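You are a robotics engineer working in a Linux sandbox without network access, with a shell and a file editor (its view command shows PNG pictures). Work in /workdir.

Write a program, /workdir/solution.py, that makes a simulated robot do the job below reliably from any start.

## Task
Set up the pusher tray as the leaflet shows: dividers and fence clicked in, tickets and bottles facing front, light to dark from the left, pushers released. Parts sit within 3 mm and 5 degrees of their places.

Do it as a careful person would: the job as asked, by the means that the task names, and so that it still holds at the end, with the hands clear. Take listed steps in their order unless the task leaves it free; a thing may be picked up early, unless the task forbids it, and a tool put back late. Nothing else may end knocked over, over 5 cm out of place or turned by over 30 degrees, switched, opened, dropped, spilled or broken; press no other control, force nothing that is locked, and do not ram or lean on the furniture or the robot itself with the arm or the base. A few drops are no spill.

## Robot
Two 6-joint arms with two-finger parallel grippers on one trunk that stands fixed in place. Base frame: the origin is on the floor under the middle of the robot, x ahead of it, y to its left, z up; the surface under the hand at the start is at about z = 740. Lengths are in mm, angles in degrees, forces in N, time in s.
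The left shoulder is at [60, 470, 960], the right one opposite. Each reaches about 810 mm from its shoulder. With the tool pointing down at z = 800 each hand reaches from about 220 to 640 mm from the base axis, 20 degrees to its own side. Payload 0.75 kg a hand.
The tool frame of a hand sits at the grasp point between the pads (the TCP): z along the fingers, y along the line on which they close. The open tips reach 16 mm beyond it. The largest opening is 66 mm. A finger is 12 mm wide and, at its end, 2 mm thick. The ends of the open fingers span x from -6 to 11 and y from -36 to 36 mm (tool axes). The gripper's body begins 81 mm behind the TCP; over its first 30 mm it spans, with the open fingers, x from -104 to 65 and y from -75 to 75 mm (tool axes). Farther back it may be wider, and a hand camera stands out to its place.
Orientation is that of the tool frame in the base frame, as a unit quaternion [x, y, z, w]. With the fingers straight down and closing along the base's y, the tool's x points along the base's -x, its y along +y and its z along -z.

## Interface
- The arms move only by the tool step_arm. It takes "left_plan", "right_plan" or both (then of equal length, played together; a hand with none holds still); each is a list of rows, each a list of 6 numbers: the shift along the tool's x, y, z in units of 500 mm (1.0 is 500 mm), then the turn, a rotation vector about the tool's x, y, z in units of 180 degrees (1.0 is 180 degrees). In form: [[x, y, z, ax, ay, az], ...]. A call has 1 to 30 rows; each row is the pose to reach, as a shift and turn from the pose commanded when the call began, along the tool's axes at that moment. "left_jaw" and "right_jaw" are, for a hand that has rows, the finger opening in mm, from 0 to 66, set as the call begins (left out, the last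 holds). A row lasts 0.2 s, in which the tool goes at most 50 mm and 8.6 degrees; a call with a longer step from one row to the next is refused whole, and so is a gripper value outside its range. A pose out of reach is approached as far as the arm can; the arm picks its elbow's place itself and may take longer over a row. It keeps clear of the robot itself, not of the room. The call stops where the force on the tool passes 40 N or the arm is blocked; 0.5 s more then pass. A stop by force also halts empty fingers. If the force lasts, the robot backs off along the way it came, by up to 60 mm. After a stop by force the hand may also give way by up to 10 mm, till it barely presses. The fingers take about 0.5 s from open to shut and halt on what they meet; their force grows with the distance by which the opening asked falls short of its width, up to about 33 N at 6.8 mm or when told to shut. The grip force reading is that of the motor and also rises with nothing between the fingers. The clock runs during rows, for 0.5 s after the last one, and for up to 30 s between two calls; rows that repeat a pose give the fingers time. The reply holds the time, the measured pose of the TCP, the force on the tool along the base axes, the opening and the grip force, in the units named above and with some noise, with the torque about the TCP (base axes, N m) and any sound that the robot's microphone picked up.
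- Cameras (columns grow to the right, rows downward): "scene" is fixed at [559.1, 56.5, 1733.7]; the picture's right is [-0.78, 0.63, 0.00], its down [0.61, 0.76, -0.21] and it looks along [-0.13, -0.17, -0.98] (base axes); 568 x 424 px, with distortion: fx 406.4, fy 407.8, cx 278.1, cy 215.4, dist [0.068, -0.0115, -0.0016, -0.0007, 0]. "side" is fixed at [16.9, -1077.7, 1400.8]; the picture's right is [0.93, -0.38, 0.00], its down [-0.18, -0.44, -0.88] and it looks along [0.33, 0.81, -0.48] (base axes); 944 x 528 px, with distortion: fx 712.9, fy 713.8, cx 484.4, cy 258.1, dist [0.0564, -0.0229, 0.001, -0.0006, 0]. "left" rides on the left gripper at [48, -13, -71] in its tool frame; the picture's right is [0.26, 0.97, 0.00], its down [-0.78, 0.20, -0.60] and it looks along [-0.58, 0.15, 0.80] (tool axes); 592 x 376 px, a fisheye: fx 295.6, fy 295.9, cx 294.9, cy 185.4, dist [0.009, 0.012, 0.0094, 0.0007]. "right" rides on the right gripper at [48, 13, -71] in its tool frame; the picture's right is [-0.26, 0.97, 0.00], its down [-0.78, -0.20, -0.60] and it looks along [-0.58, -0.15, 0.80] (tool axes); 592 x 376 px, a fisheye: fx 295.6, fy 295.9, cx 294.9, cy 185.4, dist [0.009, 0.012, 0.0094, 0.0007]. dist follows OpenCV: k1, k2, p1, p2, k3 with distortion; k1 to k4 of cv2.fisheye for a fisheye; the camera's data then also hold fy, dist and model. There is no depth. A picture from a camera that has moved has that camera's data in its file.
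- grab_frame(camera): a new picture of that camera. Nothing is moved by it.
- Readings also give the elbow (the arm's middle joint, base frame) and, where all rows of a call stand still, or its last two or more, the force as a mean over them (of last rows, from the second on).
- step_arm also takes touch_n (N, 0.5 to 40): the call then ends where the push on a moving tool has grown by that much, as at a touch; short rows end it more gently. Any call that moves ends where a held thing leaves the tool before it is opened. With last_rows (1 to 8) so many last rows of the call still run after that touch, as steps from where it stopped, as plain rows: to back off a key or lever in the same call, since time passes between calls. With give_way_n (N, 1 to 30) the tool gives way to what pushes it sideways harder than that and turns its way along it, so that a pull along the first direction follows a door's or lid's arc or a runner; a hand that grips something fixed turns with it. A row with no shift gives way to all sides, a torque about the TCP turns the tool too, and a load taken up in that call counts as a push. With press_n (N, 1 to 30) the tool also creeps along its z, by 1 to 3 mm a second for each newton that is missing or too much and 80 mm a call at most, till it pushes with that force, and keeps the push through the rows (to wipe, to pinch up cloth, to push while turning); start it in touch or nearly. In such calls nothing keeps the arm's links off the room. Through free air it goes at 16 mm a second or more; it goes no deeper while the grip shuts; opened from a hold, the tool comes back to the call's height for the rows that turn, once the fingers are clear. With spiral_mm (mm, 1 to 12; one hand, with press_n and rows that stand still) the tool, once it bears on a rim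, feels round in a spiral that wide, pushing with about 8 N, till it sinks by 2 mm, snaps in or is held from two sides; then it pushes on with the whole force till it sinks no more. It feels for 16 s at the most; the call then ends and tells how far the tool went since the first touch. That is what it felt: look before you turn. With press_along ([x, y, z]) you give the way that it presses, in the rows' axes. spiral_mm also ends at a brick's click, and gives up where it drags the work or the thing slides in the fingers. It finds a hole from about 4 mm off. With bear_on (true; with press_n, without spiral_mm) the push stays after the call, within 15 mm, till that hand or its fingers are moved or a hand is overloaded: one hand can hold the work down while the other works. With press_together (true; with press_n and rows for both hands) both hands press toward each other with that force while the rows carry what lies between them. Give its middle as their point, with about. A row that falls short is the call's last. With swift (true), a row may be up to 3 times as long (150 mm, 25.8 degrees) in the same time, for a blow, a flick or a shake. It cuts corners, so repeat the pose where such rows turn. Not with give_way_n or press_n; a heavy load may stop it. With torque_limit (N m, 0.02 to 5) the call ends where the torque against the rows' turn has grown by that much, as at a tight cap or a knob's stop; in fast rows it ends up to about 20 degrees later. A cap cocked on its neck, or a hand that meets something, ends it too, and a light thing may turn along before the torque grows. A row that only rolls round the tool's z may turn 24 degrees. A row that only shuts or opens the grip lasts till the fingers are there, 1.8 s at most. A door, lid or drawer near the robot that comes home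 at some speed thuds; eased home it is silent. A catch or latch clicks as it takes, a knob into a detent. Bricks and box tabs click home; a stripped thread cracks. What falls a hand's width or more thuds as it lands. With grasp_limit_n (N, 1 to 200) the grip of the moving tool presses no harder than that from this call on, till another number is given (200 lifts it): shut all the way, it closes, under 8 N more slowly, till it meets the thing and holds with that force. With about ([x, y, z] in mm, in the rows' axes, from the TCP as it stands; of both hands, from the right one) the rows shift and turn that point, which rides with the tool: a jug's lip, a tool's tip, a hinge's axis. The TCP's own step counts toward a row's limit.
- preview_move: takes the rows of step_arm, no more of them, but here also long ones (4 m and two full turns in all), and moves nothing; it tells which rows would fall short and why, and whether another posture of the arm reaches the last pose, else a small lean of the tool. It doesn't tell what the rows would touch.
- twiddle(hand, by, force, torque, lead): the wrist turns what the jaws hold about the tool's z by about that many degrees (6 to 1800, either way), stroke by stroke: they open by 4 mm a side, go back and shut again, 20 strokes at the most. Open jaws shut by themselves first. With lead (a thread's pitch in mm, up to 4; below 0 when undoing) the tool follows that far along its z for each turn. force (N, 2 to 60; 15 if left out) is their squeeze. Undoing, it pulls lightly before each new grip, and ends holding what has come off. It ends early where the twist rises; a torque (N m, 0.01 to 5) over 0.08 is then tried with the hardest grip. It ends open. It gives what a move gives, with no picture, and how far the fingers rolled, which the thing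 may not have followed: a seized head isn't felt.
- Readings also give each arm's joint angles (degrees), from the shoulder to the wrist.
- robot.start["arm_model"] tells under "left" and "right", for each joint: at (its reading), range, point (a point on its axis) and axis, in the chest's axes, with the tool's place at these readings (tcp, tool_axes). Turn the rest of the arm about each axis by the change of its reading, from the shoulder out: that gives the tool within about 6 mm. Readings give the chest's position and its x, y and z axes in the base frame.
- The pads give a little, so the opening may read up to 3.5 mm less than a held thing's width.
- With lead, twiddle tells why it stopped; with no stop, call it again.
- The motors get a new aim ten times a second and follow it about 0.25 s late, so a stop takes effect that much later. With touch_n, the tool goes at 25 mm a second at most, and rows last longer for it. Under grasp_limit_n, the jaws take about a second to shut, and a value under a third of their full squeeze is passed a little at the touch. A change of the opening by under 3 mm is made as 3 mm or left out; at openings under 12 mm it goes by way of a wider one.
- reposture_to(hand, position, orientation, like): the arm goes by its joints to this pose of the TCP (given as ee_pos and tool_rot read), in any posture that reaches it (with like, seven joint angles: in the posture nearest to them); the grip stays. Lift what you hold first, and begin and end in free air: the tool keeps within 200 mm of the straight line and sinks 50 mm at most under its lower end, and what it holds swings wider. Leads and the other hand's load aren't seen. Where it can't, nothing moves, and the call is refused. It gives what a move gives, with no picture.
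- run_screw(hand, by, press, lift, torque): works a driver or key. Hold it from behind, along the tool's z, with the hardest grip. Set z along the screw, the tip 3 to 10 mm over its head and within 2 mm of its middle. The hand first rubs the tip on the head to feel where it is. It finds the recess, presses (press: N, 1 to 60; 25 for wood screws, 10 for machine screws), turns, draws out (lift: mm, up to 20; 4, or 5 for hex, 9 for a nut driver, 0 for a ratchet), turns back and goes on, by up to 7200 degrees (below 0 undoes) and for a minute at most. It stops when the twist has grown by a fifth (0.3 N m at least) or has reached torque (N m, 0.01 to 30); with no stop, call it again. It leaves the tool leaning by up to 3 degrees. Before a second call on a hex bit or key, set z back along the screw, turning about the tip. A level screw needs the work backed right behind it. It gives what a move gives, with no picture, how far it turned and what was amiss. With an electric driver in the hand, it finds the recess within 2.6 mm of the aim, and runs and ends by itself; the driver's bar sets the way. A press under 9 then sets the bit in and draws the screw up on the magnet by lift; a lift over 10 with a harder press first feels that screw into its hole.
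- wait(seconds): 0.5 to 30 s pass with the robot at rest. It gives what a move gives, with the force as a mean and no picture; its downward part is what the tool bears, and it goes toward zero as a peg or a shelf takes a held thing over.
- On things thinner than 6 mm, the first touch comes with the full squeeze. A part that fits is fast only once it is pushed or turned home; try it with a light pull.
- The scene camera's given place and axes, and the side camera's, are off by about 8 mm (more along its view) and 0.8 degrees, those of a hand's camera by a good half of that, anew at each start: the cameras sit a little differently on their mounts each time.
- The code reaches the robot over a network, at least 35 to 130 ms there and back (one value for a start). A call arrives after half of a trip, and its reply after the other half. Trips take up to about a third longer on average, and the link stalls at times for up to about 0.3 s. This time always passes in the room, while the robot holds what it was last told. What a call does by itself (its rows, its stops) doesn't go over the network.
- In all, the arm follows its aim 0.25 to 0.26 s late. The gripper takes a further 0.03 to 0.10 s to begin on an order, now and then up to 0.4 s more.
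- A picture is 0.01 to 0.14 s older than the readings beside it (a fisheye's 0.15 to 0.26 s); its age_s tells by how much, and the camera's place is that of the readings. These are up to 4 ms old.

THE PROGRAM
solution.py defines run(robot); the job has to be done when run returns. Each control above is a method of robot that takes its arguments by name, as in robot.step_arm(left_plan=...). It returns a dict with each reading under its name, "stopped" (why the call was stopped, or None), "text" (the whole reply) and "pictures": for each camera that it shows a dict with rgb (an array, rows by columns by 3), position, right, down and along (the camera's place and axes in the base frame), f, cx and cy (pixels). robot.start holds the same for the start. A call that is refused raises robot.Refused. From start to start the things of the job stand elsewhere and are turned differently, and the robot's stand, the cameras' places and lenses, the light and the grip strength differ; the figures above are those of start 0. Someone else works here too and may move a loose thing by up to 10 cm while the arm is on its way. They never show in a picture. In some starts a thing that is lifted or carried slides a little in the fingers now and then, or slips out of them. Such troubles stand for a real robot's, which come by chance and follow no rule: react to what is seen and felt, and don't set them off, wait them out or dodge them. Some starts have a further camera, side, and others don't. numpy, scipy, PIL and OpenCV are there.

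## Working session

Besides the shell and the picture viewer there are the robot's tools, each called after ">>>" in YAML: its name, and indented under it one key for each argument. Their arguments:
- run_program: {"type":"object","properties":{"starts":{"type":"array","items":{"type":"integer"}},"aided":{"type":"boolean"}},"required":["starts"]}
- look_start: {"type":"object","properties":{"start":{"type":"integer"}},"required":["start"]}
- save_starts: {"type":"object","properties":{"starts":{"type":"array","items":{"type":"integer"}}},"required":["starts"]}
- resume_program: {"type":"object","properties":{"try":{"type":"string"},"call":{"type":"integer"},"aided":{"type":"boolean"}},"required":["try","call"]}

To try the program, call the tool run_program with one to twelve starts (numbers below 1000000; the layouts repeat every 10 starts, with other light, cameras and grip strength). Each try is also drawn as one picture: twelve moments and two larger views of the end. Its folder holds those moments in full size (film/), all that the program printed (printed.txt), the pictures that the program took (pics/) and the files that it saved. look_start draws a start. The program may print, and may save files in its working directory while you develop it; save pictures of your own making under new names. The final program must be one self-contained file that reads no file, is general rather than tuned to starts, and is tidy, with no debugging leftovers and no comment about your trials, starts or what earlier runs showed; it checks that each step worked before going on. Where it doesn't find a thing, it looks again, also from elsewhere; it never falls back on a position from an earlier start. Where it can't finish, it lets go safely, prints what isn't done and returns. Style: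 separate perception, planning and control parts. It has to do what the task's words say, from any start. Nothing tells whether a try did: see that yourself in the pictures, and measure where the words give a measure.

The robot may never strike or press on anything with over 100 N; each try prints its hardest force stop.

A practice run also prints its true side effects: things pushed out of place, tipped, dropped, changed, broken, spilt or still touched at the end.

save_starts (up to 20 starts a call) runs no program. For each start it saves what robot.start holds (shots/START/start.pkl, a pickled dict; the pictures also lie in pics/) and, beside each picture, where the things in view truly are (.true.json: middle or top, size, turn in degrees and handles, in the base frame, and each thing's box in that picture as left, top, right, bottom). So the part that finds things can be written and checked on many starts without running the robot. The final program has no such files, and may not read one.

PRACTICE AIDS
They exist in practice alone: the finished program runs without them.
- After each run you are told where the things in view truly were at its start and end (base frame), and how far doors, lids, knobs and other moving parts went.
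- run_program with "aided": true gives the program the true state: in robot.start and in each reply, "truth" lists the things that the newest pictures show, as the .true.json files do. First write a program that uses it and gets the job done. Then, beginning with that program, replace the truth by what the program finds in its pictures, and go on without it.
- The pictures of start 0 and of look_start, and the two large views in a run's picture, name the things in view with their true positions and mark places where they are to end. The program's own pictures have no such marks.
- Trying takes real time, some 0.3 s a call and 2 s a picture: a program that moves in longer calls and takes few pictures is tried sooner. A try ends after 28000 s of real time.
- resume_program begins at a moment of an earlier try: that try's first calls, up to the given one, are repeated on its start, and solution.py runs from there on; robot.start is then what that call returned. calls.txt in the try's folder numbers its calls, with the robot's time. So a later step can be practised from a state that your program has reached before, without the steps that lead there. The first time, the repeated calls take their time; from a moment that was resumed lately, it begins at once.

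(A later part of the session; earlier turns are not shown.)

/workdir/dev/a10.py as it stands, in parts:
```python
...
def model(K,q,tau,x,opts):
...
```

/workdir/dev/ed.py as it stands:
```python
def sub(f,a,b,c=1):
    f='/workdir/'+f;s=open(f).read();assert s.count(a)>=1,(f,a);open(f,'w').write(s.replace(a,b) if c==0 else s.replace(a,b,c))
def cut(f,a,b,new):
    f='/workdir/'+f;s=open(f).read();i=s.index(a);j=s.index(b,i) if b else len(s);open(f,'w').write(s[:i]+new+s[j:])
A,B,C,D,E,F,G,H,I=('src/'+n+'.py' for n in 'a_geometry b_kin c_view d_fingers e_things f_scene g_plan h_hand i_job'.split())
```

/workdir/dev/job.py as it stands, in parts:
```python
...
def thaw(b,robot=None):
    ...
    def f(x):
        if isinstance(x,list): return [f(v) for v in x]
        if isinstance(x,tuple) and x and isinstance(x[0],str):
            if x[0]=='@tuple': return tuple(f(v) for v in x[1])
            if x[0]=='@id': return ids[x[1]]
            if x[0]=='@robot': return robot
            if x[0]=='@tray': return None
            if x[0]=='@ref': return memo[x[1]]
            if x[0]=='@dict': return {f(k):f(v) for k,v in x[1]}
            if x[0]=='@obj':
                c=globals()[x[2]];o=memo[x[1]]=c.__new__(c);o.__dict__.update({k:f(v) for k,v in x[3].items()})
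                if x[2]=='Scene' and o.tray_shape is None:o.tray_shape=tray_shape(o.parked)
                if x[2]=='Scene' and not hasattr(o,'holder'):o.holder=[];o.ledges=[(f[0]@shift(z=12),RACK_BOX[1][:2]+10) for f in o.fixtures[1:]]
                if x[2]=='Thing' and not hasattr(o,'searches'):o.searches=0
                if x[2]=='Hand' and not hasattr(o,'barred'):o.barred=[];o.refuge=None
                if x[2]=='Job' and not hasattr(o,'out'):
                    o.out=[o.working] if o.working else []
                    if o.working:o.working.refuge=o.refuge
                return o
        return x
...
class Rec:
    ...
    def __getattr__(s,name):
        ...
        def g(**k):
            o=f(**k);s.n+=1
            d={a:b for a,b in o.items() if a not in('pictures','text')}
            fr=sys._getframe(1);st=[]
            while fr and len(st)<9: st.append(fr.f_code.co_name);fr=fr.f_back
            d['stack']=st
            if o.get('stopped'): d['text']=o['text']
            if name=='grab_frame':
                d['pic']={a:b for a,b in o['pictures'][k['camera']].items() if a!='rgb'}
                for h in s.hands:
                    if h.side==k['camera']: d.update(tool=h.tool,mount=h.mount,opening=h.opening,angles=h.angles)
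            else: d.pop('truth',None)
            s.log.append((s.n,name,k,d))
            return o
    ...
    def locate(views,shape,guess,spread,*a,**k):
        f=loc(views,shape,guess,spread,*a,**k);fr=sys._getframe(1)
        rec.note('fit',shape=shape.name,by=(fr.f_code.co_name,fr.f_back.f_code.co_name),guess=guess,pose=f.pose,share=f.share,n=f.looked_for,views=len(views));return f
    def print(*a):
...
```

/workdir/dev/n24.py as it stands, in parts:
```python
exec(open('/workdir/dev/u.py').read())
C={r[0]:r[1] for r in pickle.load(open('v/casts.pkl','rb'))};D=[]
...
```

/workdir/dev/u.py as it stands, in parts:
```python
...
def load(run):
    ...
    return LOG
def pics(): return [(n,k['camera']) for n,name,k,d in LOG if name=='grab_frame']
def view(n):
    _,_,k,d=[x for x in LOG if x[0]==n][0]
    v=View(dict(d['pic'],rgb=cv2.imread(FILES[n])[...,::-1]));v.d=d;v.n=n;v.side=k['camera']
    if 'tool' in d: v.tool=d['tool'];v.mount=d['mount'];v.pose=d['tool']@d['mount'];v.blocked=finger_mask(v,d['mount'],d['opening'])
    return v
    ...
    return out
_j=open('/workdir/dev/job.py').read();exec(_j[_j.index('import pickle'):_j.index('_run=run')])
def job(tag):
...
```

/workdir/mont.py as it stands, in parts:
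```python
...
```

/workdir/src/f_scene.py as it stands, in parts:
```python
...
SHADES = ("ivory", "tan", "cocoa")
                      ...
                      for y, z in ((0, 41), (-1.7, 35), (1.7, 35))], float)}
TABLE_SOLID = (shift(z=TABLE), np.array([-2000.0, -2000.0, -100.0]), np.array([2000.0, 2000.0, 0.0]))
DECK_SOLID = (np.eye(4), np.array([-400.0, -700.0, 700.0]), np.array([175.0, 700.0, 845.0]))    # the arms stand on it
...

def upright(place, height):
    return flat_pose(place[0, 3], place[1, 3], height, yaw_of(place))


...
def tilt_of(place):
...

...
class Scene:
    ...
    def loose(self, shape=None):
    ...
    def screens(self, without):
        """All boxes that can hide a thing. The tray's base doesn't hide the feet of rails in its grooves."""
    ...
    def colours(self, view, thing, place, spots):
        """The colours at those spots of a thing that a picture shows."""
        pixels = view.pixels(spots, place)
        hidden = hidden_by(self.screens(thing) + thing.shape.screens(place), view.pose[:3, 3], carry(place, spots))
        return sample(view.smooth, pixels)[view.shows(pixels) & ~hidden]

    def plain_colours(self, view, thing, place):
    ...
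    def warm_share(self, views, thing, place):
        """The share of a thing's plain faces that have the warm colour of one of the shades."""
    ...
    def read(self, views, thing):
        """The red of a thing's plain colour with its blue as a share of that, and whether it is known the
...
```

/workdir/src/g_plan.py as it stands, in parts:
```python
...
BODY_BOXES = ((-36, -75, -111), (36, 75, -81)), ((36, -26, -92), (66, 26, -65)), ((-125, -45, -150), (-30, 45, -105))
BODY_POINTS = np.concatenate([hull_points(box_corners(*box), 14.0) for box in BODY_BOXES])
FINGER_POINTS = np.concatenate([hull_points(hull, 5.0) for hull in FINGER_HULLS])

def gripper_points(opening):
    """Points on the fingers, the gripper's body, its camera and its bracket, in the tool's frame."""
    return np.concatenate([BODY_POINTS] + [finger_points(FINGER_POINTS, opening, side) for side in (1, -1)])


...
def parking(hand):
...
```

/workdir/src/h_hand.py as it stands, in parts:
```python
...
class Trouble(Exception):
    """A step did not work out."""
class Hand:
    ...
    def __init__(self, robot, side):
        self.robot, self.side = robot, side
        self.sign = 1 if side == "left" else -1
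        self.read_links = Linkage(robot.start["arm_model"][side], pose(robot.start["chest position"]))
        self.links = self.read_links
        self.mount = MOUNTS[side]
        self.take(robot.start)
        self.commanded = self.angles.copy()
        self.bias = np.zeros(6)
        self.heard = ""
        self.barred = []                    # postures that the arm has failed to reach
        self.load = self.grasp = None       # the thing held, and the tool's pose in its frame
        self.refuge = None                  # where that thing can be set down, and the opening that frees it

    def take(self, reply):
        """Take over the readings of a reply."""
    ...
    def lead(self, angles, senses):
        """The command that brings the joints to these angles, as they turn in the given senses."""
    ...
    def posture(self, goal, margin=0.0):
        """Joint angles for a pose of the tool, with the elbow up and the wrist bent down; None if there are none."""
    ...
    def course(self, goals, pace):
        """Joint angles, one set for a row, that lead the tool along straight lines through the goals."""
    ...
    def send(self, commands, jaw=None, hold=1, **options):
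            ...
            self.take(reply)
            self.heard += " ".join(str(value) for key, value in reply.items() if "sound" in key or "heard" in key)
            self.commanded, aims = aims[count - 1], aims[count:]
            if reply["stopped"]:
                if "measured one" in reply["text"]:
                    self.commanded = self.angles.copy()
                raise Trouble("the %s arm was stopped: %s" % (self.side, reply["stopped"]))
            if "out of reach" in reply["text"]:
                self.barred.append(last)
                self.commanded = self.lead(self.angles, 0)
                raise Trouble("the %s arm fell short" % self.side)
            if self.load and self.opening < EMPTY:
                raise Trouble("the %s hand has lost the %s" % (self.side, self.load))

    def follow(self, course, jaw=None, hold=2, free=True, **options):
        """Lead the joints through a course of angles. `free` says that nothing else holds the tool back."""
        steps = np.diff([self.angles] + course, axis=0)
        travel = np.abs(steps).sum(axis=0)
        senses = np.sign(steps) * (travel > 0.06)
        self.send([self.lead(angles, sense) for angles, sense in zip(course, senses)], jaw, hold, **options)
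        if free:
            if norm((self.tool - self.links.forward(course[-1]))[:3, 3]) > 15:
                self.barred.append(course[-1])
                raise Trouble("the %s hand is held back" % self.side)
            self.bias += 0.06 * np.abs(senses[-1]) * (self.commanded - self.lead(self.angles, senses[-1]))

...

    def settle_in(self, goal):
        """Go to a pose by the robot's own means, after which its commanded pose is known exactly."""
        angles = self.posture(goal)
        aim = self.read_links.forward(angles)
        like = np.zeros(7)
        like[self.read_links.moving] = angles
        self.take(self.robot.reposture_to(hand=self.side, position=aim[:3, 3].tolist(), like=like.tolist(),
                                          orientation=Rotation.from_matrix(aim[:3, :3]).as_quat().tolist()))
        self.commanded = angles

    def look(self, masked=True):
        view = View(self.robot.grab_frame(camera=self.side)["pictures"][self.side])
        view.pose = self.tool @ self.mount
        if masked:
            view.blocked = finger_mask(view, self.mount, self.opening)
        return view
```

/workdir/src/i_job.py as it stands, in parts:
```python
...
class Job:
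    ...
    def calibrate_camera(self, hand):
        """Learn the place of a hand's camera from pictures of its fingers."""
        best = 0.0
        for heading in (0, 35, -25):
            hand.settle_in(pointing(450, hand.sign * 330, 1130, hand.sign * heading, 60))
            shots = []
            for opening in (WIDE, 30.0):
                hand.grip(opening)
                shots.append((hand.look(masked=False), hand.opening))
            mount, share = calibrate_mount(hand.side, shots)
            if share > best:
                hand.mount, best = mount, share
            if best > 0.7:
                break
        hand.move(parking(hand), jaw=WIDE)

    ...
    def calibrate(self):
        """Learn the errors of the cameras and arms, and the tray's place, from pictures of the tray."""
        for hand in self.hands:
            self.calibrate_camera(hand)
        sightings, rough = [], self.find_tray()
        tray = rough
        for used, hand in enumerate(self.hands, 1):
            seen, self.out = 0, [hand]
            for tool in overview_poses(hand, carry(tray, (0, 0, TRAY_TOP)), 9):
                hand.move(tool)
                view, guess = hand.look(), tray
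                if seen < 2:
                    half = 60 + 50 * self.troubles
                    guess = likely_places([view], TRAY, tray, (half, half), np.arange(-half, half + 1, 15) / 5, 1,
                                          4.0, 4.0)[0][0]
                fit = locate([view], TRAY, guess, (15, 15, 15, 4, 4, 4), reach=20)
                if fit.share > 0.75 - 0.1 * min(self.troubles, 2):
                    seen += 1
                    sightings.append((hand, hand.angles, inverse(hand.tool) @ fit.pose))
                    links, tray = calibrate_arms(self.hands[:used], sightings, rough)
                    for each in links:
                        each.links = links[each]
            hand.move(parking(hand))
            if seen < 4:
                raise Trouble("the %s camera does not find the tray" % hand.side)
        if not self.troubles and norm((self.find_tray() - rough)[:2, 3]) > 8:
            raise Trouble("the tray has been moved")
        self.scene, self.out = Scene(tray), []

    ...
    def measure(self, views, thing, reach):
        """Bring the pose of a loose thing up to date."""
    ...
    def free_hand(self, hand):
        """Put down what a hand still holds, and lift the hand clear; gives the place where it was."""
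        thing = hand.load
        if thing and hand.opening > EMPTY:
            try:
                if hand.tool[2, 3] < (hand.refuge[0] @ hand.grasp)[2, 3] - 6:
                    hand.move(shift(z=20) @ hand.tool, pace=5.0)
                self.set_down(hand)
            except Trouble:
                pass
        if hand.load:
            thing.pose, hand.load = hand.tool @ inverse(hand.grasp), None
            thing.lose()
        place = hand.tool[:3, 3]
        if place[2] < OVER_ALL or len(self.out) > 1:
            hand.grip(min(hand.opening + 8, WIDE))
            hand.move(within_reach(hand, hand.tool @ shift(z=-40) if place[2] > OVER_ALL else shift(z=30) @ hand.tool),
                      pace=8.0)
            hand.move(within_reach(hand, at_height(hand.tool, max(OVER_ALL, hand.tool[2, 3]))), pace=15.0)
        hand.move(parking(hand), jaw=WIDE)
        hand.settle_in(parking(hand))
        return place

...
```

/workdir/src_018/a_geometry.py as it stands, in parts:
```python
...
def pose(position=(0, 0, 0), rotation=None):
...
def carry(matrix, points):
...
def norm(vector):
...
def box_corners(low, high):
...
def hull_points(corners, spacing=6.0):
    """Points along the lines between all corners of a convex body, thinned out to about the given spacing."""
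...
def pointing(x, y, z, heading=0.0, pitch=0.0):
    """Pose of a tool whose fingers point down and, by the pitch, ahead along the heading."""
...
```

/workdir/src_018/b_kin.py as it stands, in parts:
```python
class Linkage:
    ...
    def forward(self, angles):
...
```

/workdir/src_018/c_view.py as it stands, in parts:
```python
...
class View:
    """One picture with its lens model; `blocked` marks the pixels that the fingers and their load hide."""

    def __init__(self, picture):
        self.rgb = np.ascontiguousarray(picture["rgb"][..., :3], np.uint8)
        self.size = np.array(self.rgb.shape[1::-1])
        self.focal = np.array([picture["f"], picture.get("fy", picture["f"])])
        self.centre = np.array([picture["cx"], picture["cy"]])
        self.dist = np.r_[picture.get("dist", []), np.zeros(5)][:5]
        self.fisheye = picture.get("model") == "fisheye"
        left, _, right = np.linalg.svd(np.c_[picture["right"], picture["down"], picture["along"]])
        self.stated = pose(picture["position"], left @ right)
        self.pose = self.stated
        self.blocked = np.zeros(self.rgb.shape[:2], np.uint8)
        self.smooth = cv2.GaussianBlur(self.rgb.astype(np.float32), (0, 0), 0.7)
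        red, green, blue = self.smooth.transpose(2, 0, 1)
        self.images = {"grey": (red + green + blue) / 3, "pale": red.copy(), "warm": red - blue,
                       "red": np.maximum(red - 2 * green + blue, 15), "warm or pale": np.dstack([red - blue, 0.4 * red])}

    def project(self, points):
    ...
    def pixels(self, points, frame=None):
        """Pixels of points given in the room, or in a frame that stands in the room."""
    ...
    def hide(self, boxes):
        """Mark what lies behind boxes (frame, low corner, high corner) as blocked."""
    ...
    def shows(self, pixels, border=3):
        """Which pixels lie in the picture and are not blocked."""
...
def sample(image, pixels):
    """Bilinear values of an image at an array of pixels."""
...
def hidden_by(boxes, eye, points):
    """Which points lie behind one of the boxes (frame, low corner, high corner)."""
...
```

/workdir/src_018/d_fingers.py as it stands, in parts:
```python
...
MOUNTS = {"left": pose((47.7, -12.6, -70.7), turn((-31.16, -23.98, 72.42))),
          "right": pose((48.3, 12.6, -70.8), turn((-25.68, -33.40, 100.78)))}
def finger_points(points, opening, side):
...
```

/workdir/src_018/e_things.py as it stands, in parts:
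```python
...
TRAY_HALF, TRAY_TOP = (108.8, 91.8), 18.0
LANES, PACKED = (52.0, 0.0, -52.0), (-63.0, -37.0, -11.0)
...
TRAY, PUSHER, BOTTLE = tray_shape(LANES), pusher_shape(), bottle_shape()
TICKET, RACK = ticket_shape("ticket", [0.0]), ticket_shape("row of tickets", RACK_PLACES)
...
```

```bash
cd /workdir && rm -rf src_020 && cp -r src src_020 && PYTHONPATH=dev python3 - <<'X'
from ed import *
# colour balance
sub(C,'''    """One picture with its lens model; `blocked` marks the pixels that the fingers and their load hide."""

    def __init__(self, picture):''','''    """One picture with its lens model.

    `blocked` marks the pixels that the fingers and their load hide, and `balance` holds the gains
    of red, green and blue that take out the camera's colour cast and exposure.
    """

    def __init__(self, picture, balance=(1.0, 1.0, 1.0)):''')
sub(C,'''        self.images = {"grey": (red + green + blue) / 3, "pale": red.copy(), "warm": red - blue,
                       "red": np.maximum(red - 2 * green + blue, 15), "warm or pale": np.dstack([red - blue, 0.4 * red])}
''','''        self.balance = np.array(balance, np.float32)
        self.images = {"grey": (red + green + blue) / 3, "pale": red.copy(), "warm": red - blue,
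                       "red": np.maximum(self.smooth @ (self.balance / self.balance.mean() * np.float32([1, -2, 1])), 15),
                       "warm or pale": np.dstack([red - blue, 0.4 * red])}

    def colours(self, pixels):
        """The balanced colours of those pixels that show; a channel at its limit is taken to be a little beyond it."""
        values = sample(self.smooth, pixels)[self.shows(pixels)]
        return np.where(values < 251, values * self.balance, 270 * self.balance.mean())
''')
sub(H,'''        self.mount = MOUNTS[side]
''','''        self.mount, self.balance = MOUNTS[side], np.ones(3)
''')
sub(H,'''["pictures"][self.side])''','''["pictures"][self.side], self.balance)''')
sub(F,'''TABLE_SOLID = ''','''GREY_SPOTS = np.array([(x, lane + y, TRAY_TOP) for x in range(-55, 56, 10) for lane in LANES for y in (-12, 12)], float)
TABLE_SOLID = ''')
sub(F,'''def upright(''','''def colour_balance(sightings):
    """The gains that make the tray a standard grey in a camera's pictures, each given with the tray's pose."""
    return 75 / np.median(np.concatenate([view.colours(view.pixels(GREY_SPOTS, tray)) / view.balance
                                          for view, tray in sightings]), axis=0)


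def upright(''')
sub(F,'''        pixels = view.pixels(spots, place)
        hidden = hidden_by(self.screens(thing) + thing.shape.screens(place), view.pose[:3, 3], carry(place, spots))
        return sample(view.smooth, pixels)[view.shows(pixels) & ~hidden]
''','''        hidden = hidden_by(self.screens(thing) + thing.shape.screens(place), view.pose[:3, 3], carry(place, spots))
        return view.colours(view.pixels(spots[~hidden], place))
''')
sub(I,'''            seen, self.out = 0, [hand]''','''            seen, self.out = [], [hand]''')
sub(I,'''                if seen < 2:''','''                if len(seen) < 2:''')
sub(I,'''                    seen += 1
''','''                    seen.append((view, fit.pose))
''')
sub(I,'''            if seen < 4:
                raise Trouble("the %s camera does not find the tray" % hand.side)
''','''            if len(seen) < 4:
                raise Trouble("the %s camera does not find the tray" % hand.side)
            hand.balance = colour_balance(seen)
''')
# wrist
sub(G,'''BODY_POINTS = np.concatenate([hull_points(box_corners(*box), 14.0) for box in BODY_BOXES])
''','''WRIST_BOX = (-50, -50, -250), (50, 50, -150)
BODY_POINTS = np.concatenate([hull_points(box_corners(*box), 14.0) for box in BODY_BOXES])
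WRIST_POINTS = hull_points(box_corners(*WRIST_BOX), 34.0)
''')
sub(G,'''    """Points on the fingers, the gripper's body, its camera and its bracket, in the tool's frame."""
    return np.concatenate([BODY_POINTS] + [finger_points(FINGER_POINTS, opening, side) for side in (1, -1)])''','''    """Points on the fingers, the gripper's body, its camera, its bracket and the wrist, in the tool's frame."""
    fingers = [finger_points(FINGER_POINTS, opening, side) for side in (1, -1)]
    return np.concatenate([BODY_POINTS, WRIST_POINTS] + fingers)''')
# resync
sub(H,'''                self.barred.append(last)
                self.commanded = self.lead(self.angles, 0)
                raise Trouble("the %s arm fell short" % self.side)''','''                self.give_in(last, "the %s arm fell short" % self.side)''')
sub(H,'''                self.barred.append(course[-1])
                raise Trouble("the %s hand is held back" % self.side)''','''                self.give_in(course[-1], "the %s hand is held back" % self.side)''')
cut(H,'    def settle_in(','    def look(','''    def settle_in(self, angles):
        """Go to joint angles by the robot's own means, after which its commanded pose is known exactly."""
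        aim = self.read_links.forward(angles)
        like = np.zeros(7)
        like[self.read_links.moving] = angles
        self.take(self.robot.reposture_to(hand=self.side, position=aim[:3, 3].tolist(), like=like.tolist(),
                                          orientation=Rotation.from_matrix(aim[:3, :3]).as_quat().tolist()))
        self.commanded = angles

    def give_in(self, angles, reason):
        """Stop straining toward joint angles that the arm does not reach."""
        self.barred.append(angles)
        self.commanded = self.lead(self.angles, 0)
        self.settle_in(self.commanded)
        raise Trouble(reason)

''')
sub(I,'hand.settle_in(pointing(450, hand.sign * 330, 1130, hand.sign * heading, 60))','hand.settle_in(hand.posture(pointing(450, hand.sign * 330, 1130, hand.sign * heading, 60)))')
sub(I,'hand.settle_in(parking(hand))','hand.settle_in(hand.posture(parking(hand)))')
X
grep -n "^[A-Z],\|^A\b\|glob" dev/ed.py | head; python3 - <<'X'
import re
s=open('/workdir/dev/u.py').read()
s=s.replace("v=View(dict(d['pic'],rgb=cv2.imread(FILES[n])[...,::-1]))","v=View(dict(d['pic'],rgb=ALTER(cv2.imread(FILES[n])[...,::-1])),d.get('balance',BAL.get(k['camera'],np.ones(3))))")
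s=s.replace("def pics():","""BAL={};ALTER=lambda im:im
def balance():
    BAL.clear();n0=[x[0] for x in NOTES if x[1]=='check survey'][0];j=job('survey');out={}
    for h in j.hands:
        vs=[view(n) for n in [n for n,c in pics() if n<n0 and c==h.side][-3:]]
        for v in vs: v.pose=h.links.forward(v.d['angles'])@h.mount
        out[h.side]=colour_balance([(v,locate([v],TRAY,j.scene.tray,(3,3,3,1,1,1)).pose) for v in vs])
    BAL.update(out)
def pics():""")
open('/workdir/dev/u.py','w').write(s)
s=open('/workdir/dev/job.py').read()
s=s.replace("opening=h.opening,angles=h.angles)","opening=h.opening,angles=h.angles,balance=h.balance)")
s=s.replace("                if x[2]=='Thing' and","                if x[2]=='Hand' and not hasattr(o,'balance'):o.balance=np.ones(3)\n                if x[2]=='Thing' and")
open('/workdir/dev/job.py','w').write(s)
X
cat > dev/n25.py <<'X'
exec(open('/workdir/dev/u.py').read())
# colours of things in survey, pick and identify views
R=[]
for r in sorted(sum((glob.glob(f'runs/{p}_*') for p in sys.argv[1:]),[])):
    load(os.path.basename(r))
    if not any(t=='check divider 4' for _,t,_ in NOTES): continue
    balance();S=job('divider 4').scene;n0=[x[0] for x in NOTES if x[1]=='check divider 4'][0];n1=[x[0] for x in NOTES if x[1]=='check survey'][0]
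    V=[view(n) for n,c in pics() if n1<n<=n0];ref={}
    for t in S.loose(BOTTLE)+S.loose(TICKET):
        c,_=S.read(V,t);R.append((r[5:],'survey',t.shape.name,t.shade,c,S.warm_share(V[5:],t,t.pose)));ref.setdefault(t.shape,[]).append((t.shade,c))
    for n,tag,k in NOTES:
        if tag in('identify','pick') and k['thing'].split()[0] in SHADES and tilt_of(k['pose'])<10 and not r.startswith('runs/021'):
            m=[x for x in LOG if x[0]>n and x[1]=='grab_frame'][0];Sx=thaw([x for x in NOTES if x[0]<=n and x[1].startswith('check')][-1][2]['state']).scene
            t=min(Sx.loose(),key=lambda t:norm((t.pose-k['pose'])[:2,3]));v=view(m[0]);t.pose=Sx.measure([v],t,(4,4,1.5,.5,.5,6),12).pose;c,_=Sx.read([v],t)
            if c is None: continue
            d=sorted((min(norm(np.log(x/c)*(1,2)) for s,x in ref[t.shape] if s==sh),sh) for sh in SHADES);own=[x for x,s in d if s==t.shade][0];oth=min(x for x,s in d if s!=t.shade)
            R.append((r[5:],tag,t.shape.name,t.shade,c,Sx.warm_share([v],t,t.pose),oth-own))
pickle.dump(R,open(f'v/cols{sys.argv[1]}.pkl','wb'))
X
(timeout 570 python3 dev/n25.py 018 & timeout 570 python3 dev/n25.py 020; wait); python3 - <<'X'
import pickle,numpy as np
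np.set_printoptions(precision=2,suppress=True,linewidth=200)
R=sum((pickle.load(open(f'/workdir/v/cols{x}.pkl','rb')) for x in ('018','020')),[])
for tag in ('survey','identify','pick'):
  for sp in ('bottle','ticket'):
    for sh in ('ivory','tan','cocoa'):
        r=[x for x in R if x[1:4]==(tag,sp,sh)]
        if r: print(tag,sp,sh,len(r),'red',np.percentile([x[4][0] for x in r],[0,50,100]).round(),'b/r',np.percentile([x[4][1] for x in r],[0,50,100]),'warm',np.percentile([x[5] for x in r],[0,5,50]),'margin',np.percentile([x[6] for x in r],[0,5,50]) if tag!='survey' else '')
X
```

```text
5:A,B,C,D,E,F,G,H,I=('src/'+n+'.py' for n in 'a_geometry b_kin c_view d_fingers e_things f_scene g_plan h_hand i_job'.split())Traceback (most recent call last):
  File "/workdir/dev/n25.py", line 13, in <module>
    m=[x for x in LOG if x[0]>n and x[1]=='grab_frame'][0];Sx=thaw([x for x in NOTES if x[0]<=n and x[1].startswith('check')][-1][2]['state']).scene
      ~~~~~~~~~~~~~~~~~~~~~~~~~~~~~~~~~~~~~~~~~~~~~~~~~^^^
IndexError: list index out of range
Traceback (most recent call last):
  File "<stdin>", line 3, in <module>
  File "<stdin>", line 3, in <genexpr>
FileNotFoundError: [Errno 2] No such file or directory: '/workdir/v/cols018.pkl'
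```

```bash
cd /workdir && ls && wc -l src/*.py && cat src/c_view.py
```

```text
build.py
dev
mont.py
pics
runs
shots
solution.py
src
src_013
src_015
src_018
src_020
start0
v
   109 src/a_geometry.py
    82 src/b_kin.py
   340 src/c_view.py
    46 src/d_fingers.py
   225 src/e_things.py
   345 src/f_scene.py
   483 src/g_plan.py
   186 src/h_hand.py
   468 src/i_job.py
  2284 total


# ======================================================================================
# Perception: cameras and fitting of edge models
# ======================================================================================

BLOOM = 0.25    # pixels by which bright areas spill over their edges


class View:
    """One picture with its lens model.

    `blocked` marks the pixels that the fingers and their load hide, and `balance` holds the gains
    of red, green and blue that take out the camera's colour cast and exposure.
    """

    def __init__(self, picture, balance=(1.0, 1.0, 1.0)):
        self.rgb = np.ascontiguousarray(picture["rgb"][..., :3], np.uint8)
        self.size = np.array(self.rgb.shape[1::-1])
        self.focal = np.array([picture["f"], picture.get("fy", picture["f"])])
        self.centre = np.array([picture["cx"], picture["cy"]])
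        self.dist = np.r_[picture.get("dist", []), np.zeros(5)][:5]
        self.fisheye = picture.get("model") == "fisheye"
        left, _, right = np.linalg.svd(np.c_[picture["right"], picture["down"], picture["along"]])
        self.stated = pose(picture["position"], left @ right)
        self.pose = self.stated
        self.blocked = np.zeros(self.rgb.shape[:2], np.uint8)
        self.smooth = cv2.GaussianBlur(self.rgb.astype(np.float32), (0, 0), 0.7)
        red, green, blue = self.smooth.transpose(2, 0, 1)
        self.balance = np.array(balance, np.float32)
        self.images = {"grey": (red + green + blue) / 3, "pale": red.copy(), "warm": red - blue,
                       "red": np.maximum(self.smooth @ (self.balance / self.balance.mean() * np.float32([1, -2, 1])), 15),
                       "warm or pale": np.dstack([red - blue, 0.4 * red])}

    def colours(self, pixels):
        """The balanced colours of those pixels that show; a channel at its limit is taken to be a little beyond it."""
        values = sample(self.smooth, pixels)[self.shows(pixels)]
        return np.where(values < 251, values * self.balance, 270 * self.balance.mean())

    def project(self, points):
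        """Pixels of points given in the camera's frame."""
        k = self.dist
        if self.fisheye:
            radius = np.hypot(points[..., 0], points[..., 1]) + 1e-9
            angle = np.arctan2(radius, points[..., 2])
            a2 = np.minimum(angle * angle, 2.5)
            bent = angle * (1 + a2 * (k[0] + a2 * (k[1] + a2 * (k[2] + a2 * k[3]))))
            return points[..., :2] * (bent / radius)[..., None] * self.focal + self.centre
        depth = np.maximum(points[..., 2], 1.0)
        x, y = points[..., 0] / depth, points[..., 1] / depth
        r2 = np.minimum(x * x + y * y, 2.0)
        gain = 1 + r2 * (k[0] + r2 * (k[1] + r2 * k[4]))
        bent = np.stack([x * gain + 2 * k[2] * x * y + k[3] * (r2 + 2 * x * x),
                         y * gain + k[2] * (r2 + 2 * y * y) + 2 * k[3] * x * y], axis=-1)
        return bent * self.focal + self.centre

    def rays(self, pixels):
        """Directions in the room along which the given pixels look."""
        wanted = (np.asarray(pixels, float) - self.centre) / self.focal
        flat = wanted.copy()
        for _ in range(10):
            radius = np.linalg.norm(flat, axis=-1, keepdims=True) + 1e-9
            if self.fisheye:
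                rays = np.concatenate([flat * np.sin(radius) / radius, np.cos(radius)], axis=-1)
            else:
                rays = unit(np.concatenate([flat, np.ones_like(radius)], axis=-1))
            flat += wanted - (self.project(1000 * rays) - self.centre) / self.focal
        return rays @ self.pose[:3, :3].T

    def on_level(self, pixels, height):
        """Points at a given height that the pixels show."""
        rays = self.rays(pixels)
        return self.pose[:3, 3] + rays * (height - self.pose[2, 3]) / np.minimum(rays[..., 2:], -1e-3)

    def pixels(self, points, frame=None):
        """Pixels of points given in the room, or in a frame that stands in the room."""
        to_camera = inverse(self.pose) if frame is None else inverse(self.pose) @ frame
        return self.project(carry(to_camera, points))

    def cover(self, bodies, margin=3):
        """The pixels of convex bodies, given by their corners in the camera's frame, with a margin."""
        mask = np.zeros(self.rgb.shape[:2], np.uint8)
        parts = np.linspace(0, 1, 17)[:, None]
        for corners in bodies:
            middle = unit(unit(corners).mean(axis=0))
            across = np.linalg.svd(middle[None])[2][1:]
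            flat = (corners @ across.T / np.maximum(corners @ middle, 1.0)[:, None]).astype(np.float32)
            ring = corners[cv2.convexHull(flat, returnPoints=False)[:, 0]]
            outline = np.concatenate([a + parts * (b - a) for a, b in zip(ring, np.roll(ring, -1, axis=0))])
            cv2.fillPoly(mask, [np.round(self.project(outline)).astype(np.int32)], 1)
        return cv2.dilate(mask, cv2.getStructuringElement(cv2.MORPH_ELLIPSE, (2 * margin + 1,) * 2))

    def hide(self, boxes):
        """Mark what lies behind boxes (frame, low corner, high corner) as blocked."""
        self.blocked = self.blocked | self.cover([carry(inverse(self.pose) @ frame, box_corners(low, high))
                                                  for frame, low, high in boxes], 5)

    def without(self, known):
        """A copy in which the edges of known things (shape, pose) are blocked, so that they speak for nothing else."""
        other, parts = copy.copy(self), np.linspace(0, 1, 9)[:, None]
        other.blocked = self.blocked.copy()
        for shape, place in known:
            for start, end, _, _ in (edge for edges in shape.layers for edge in edges.listed):
                line = self.pixels(np.array(start) + parts * np.subtract(end, start), place)
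                cv2.polylines(other.blocked, [np.round(line).astype(np.int32)], False, 1, 3)
        return other

    def shows(self, pixels, border=3):
        """Which pixels lie in the picture and are not blocked."""
        inside = ((pixels > border) & (pixels < self.size - 1 - border)).all(axis=-1)
        index = np.clip(np.round(pixels), 0, self.size - 1).astype(int)
        return inside & (self.blocked[index[..., 1], index[..., 0]] == 0)


def sample(image, pixels):
    """Bilinear values of an image at an array of pixels."""
    flat = np.asarray(pixels, np.float32).reshape(-1, 2)
    width = 512
    padded = np.zeros((-(-max(len(flat), 1) // width) * width, 2), np.float32)
    padded[:len(flat)] = flat
    values = cv2.remap(image, padded.reshape(-1, width, 2), None, cv2.INTER_LINEAR,
                       borderMode=cv2.BORDER_REPLICATE)
    values = values.reshape((-1,) + image.shape[2:])[:len(flat)]
    return values.reshape(pixels.shape[:-1] + image.shape[2:])


class Edges:
    """Points along the straight edges of a thing, in the thing's own frame, as one kind of image shows them.

    An edge is (start, end, bright, faces): `bright` points to its brighter side, and `faces` holds
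    the normal of a face that has to be in view, and optionally of one that has to be turned away.
    `boxes` are parts of the thing that can hide the edges.
    """

    def __init__(self, image, edges, spacing=4.0, boxes=()):
        self.image, self.listed = image, edges
        self.boxes = [(np.eye(4), np.array(low, float), np.array(high, float)) for low, high in boxes]
        rows = []
        for start, end, bright, faces in edges:
            start, end = np.array(start, float), np.array(end, float)
            count = max(1, int(round(norm(end - start) / spacing)))
            seen, unseen = (list(faces) + [(0, 0, 0)] * 2)[:2]
            for part in (np.arange(count) + 0.5) / count:
                rows.append(np.r_[start + part * (end - start), unit(end - start), bright, seen, unseen])
        self.rows = np.array(rows)

    points = property(lambda self: self.rows[:, 0:3])
    along = property(lambda self: self.rows[:, 3:6])
    bright = property(lambda self: self.rows[:, 6:9])

    def facing(self, eye):
        """Which points show as an edge from the given place."""
        sight = unit(eye - self.points)
        seen, unseen = self.rows[:, 9:12], self.rows[:, 12:15]
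        toward, away = (sight * seen).sum(axis=1), (sight * unseen).sum(axis=1)
        return np.where(unseen.any(axis=1), (toward > 0) & (away < 0), (toward > 0.04) | ~seen.any(axis=1))


def box_outline(low, high, sign=1.0, skip=()):
    """The edges that can form the outline of a box; sign 1 for a box darker than what lies behind."""
    corners = np.array([low, high], float)
    edges = []
    for axis in range(3):
        a, b = (axis + 1) % 3, (axis + 2) % 3
        for i in (0, 1):
            for j in (0, 1):
                start, first, second = corners[0].copy(), np.zeros(3), np.zeros(3)
                start[a], start[b] = corners[i, a], corners[j, b]
                end = start.copy()
                end[axis] = corners[1, axis]
                first[a], second[b] = 2 * i - 1, 2 * j - 1
                for seen, unseen in ((first, second), (second, first)):
                    if not any((seen == s).all() or (unseen == s).all() for s in np.array(skip).reshape(-1, 3)):
                        edges.append((start, end, sign * (first + second), (seen, unseen)))
    return edges


def top_outline(low, high, height):
    """The edges of a level rectangle that is brighter than what lies round it."""
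    (x0, y0), (x1, y1) = low, high
    ring = np.array([(x0, y0, height), (x1, y0, height), (x1, y1, height), (x0, y1, height)], float)
    return [(a, b, unit(np.cross((0, 0, 1), b - a)), [(0, 0, 1)]) for a, b in zip(ring, np.roll(ring, -1, axis=0))]


def cylinder_outline(radius, bottom, top, sides=20):
    """The edges that can form the outline of a dark upright cylinder."""
    def outward(angle):
        return turn((0, 0, angle))[:, 0]

    edges, up, half = [], np.array([0.0, 0.0, 1.0]), 180.0 / sides
    for angle in np.arange(sides) * 2 * half:
        out = outward(angle)
        middle, aside = radius * out, np.cross(up, out)
        for sense in (1, -1):
            edges.append((middle + (bottom + 2) * up, middle + (top - 2) * up, out,
                          [outward(angle + sense * half), outward(angle - sense * half)]))
        for faces in ([up, out], [out, up]):
            edges.append((middle + top * up - aside, middle + top * up + aside, out + up, faces))
        edges.append((middle + bottom * up - aside, middle + bottom * up + aside, out - up, [out]))
    return edges


def hidden_by(boxes, eye, points):
    """Which points lie behind one of the boxes (frame, low corner, high corner)."""
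    hidden = np.zeros(len(points), bool)
    for frame, low, high in boxes:
        back = inverse(frame)
        origin = carry(back, eye)
        way = carry(back, points) - origin
        way[np.abs(way) < 1e-9] = 1e-9
        first, second = (low - origin) / way, (high - origin) / way
        enter, leave = np.minimum(first, second).max(axis=1), np.maximum(first, second).min(axis=1)
        hidden |= (enter < leave) & (leave > 0) & (enter < 1 - 4 / np.linalg.norm(way, axis=1))
    return hidden


def edge_pixels(view, edges, placed, boxes=()):
    """Indices, pixels and bright-side normals of the edge points in view; `placed` maps to the camera."""
    eye = inverse(placed)[:3, 3]
    pixels = view.project(carry(placed, edges.points))
    index = np.flatnonzero(edges.facing(eye) & view.shows(pixels))
    index = index[~hidden_by(edges.boxes + list(boxes), eye, edges.points[index])]
    pixels, points = pixels[index], edges.points[index]
    along = view.project(carry(placed, points + 0.1 * edges.along[index])) - pixels
    normals = unit(along[:, ::-1] * [-1, 1])
    aside = view.project(carry(placed, points + 0.1 * edges.bright[index])) - pixels
    return index, pixels, normals * np.sign((aside * normals).sum(axis=1))[:, None]


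def find_steps(image, pixels, normals, reach):
    """Offset along each normal to the best rise of any of the image's layers within reach, and its steepness."""
    offsets = np.arange(-reach - 0.5, reach + 0.6, 0.5)
    profile = sample(image, pixels[:, None] + normals[:, None] * offsets[None, :, None])
    slope = np.atleast_3d(profile[:, 2:] - profile[:, :-2]).max(axis=2)
    peaks = (slope[:, 1:-1] >= slope[:, :-2]) & (slope[:, 1:-1] >= slope[:, 2:])
    liking = np.sqrt(np.maximum(slope[:, 1:-1], 0)) * peaks * (1 - 0.4 * (offsets[2:-2] / reach) ** 2)
    best, row = liking.argmax(axis=1) + 1, np.arange(len(pixels))
    before, top, after = slope[row, best - 1], slope[row, best], slope[row, best + 1]
    between = np.clip(0.5 * (before - after) / np.minimum(before - 2 * top + after, -1e-6), -1, 1)
    return offsets[best + 1] + 0.5 * between + BLOOM, np.where(liking.max(axis=1) > 0, top, 0.0)


class Fit:
    """Result of an edge fit: parameters, what the picture tells of them, and the share of points found."""

    def __init__(self, x, information, found, looked_for):
        self.x, self.information, self.found, self.looked_for = x, information, found, looked_for
        self.share = found / max(looked_for, 1)


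def fit_edges(parts, spread, x=None, reaches=(12, 8, 5, 3, 2, 2), least_step=4.0):
    """Fit parameters so that edge models lie on the edges in pictures.

    A part is (view, edges, place, boxes); place(x) maps the edges' frame to the camera's.
    `spread` holds the standard deviations of the parameters about zero, or their covariance.
    """
    spread = np.asarray(spread, float)
    prior = np.linalg.inv(spread) if spread.ndim == 2 else np.diag(spread ** -2.0)
    x = np.zeros(len(prior)) if x is None else np.array(x, float)
    information, found, looked_for = 0 * prior, 0, 0
    for reach in reaches:
        matches, looked_for = [], 0
        for view, edges, place, boxes in parts:
            index, pixels, normals = edge_pixels(view, edges, place(x), boxes)
            looked_for += len(index)
            if len(index):
                offset, steepness = find_steps(view.images[edges.image], pixels, normals, reach)
                good = steepness > least_step
                matches.append((view, place, edges.points[index[good]], normals[good],
                                (pixels + normals * offset[:, None])[good]))
        if sum(len(match[2]) for match in matches) < 6:
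            return Fit(x, 0 * prior, 0, looked_for)

        def misses(values):
            return np.concatenate([((view.project(carry(place(values), points)) - targets) * normals).sum(axis=1)
                                   for view, place, points, normals, targets in matches])

        miss, slopes = jacobian(misses, x)
        noise = 0.5 + 0.25 * reach
        step = np.zeros(len(x))
        for _ in range(4):
            weight = 1 / (1 + ((miss + slopes @ step) / (0.2 * reach)) ** 2) ** 2 / noise ** 2
            information = slopes.T @ (slopes * weight[:, None])
            step = -np.linalg.solve(information + prior, slopes.T @ (miss * weight) + prior @ x)
        x = x + step
        found = int((np.abs(miss + slopes @ step) < 0.8).sum())
    return Fit(x, information, found, looked_for)


def soft_slopes(view, image, blur):
    """Direction of the slope of an image at each pixel, faded where the slope is weak or hidden."""
    soft = cv2.GaussianBlur(np.atleast_3d(view.images[image])[..., 0], (0, 0), blur)
    slopes = np.dstack([cv2.Sobel(soft, cv2.CV_32F, 1, 0), cv2.Sobel(soft, cv2.CV_32F, 0, 1)]) / 8
    slopes /= np.linalg.norm(slopes, axis=2, keepdims=True) + 6.0 / blur
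    slopes[view.blocked > 0] = 0
    return slopes


def sweep(view, shape, rest, frame, half, yaws, step, blur):
    """How well a picture supports a thing at each place of a grid in a frame's x-y plane, for each yaw.

    `rest` is its pose over such a place. Gives the grid's coordinates, the summed support and the
    number of edge points in view.
    """
    xs, ys = (np.arange(-int(size / step), int(size / step) + 1) * step for size in half)
    pad = int(np.linalg.norm(carry(rest, shape.skin)[:, :2], axis=1).max() / step) + 3
    wide = np.stack(np.meshgrid(*(np.arange(-pad, len(v) + pad) * step + v[0] for v in (xs, ys)), indexing="ij"), -1)
    to_camera = inverse(view.pose) @ frame
    eye = inverse(to_camera)[:3, 3]
    support, count = np.zeros((2, len(yaws), len(xs), len(ys)), np.float32)
    for edges in shape.layers:
        slopes = soft_slopes(view, edges.image, blur)
        rows = Edges(edges.image, edges.listed, shape.coarse).rows.reshape(-1, 5, 3) @ rest[:3, :3].T
        rows[:, 0] += rest[:3, 3]
        levels = np.round(rows[:, 0, 2])
        for level in np.unique(levels):
            points = np.dstack([wide, np.full(wide.shape[:2], level)])
            pixels = view.project(carry(to_camera, points))
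            slope = sample(slopes, pixels)
            # The image's slope as a direction in the frame, square to the line of sight.
            rise = np.stack([((view.project(carry(to_camera, points + axis)) - pixels) * slope).sum(axis=-1)
                             for axis in np.eye(3)], axis=-1)
            rise = (unit(rise) * np.linalg.norm(slope, axis=-1, keepdims=True)).astype(np.float32)
            sight = unit(eye - points).astype(np.float32)
            twist, shown = np.cross(sight, rise), view.shows(pixels)
            for k, yaw in enumerate(yaws):
                chosen = rows[levels == level] @ turn((0, 0, yaw)).T
                for point, along, bright, seen, unseen in chosen.astype(np.float32):
                    i, j = pad + np.round(point[:2] / step).astype(int)
                    window = np.s_[i:i + len(xs), j:j + len(ys)]
                    valid = shown[window] & (np.abs(sight[window] @ along) < 0.97)
                    if seen.any():
                        valid &= sight[window] @ seen > 0.04
                    if unseen.any():
                        valid &= sight[window] @ unseen < -0.02
                    agreement = (twist[window] @ along) * np.sign(sight[window] @ np.cross(bright, along))
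                    agreement /= np.sqrt(np.maximum(1 - (sight[window] @ along) ** 2, 0.05))
                    support[k] += valid * agreement * np.abs(agreement)
                    count[k] += valid
    return xs, ys, support, count
```

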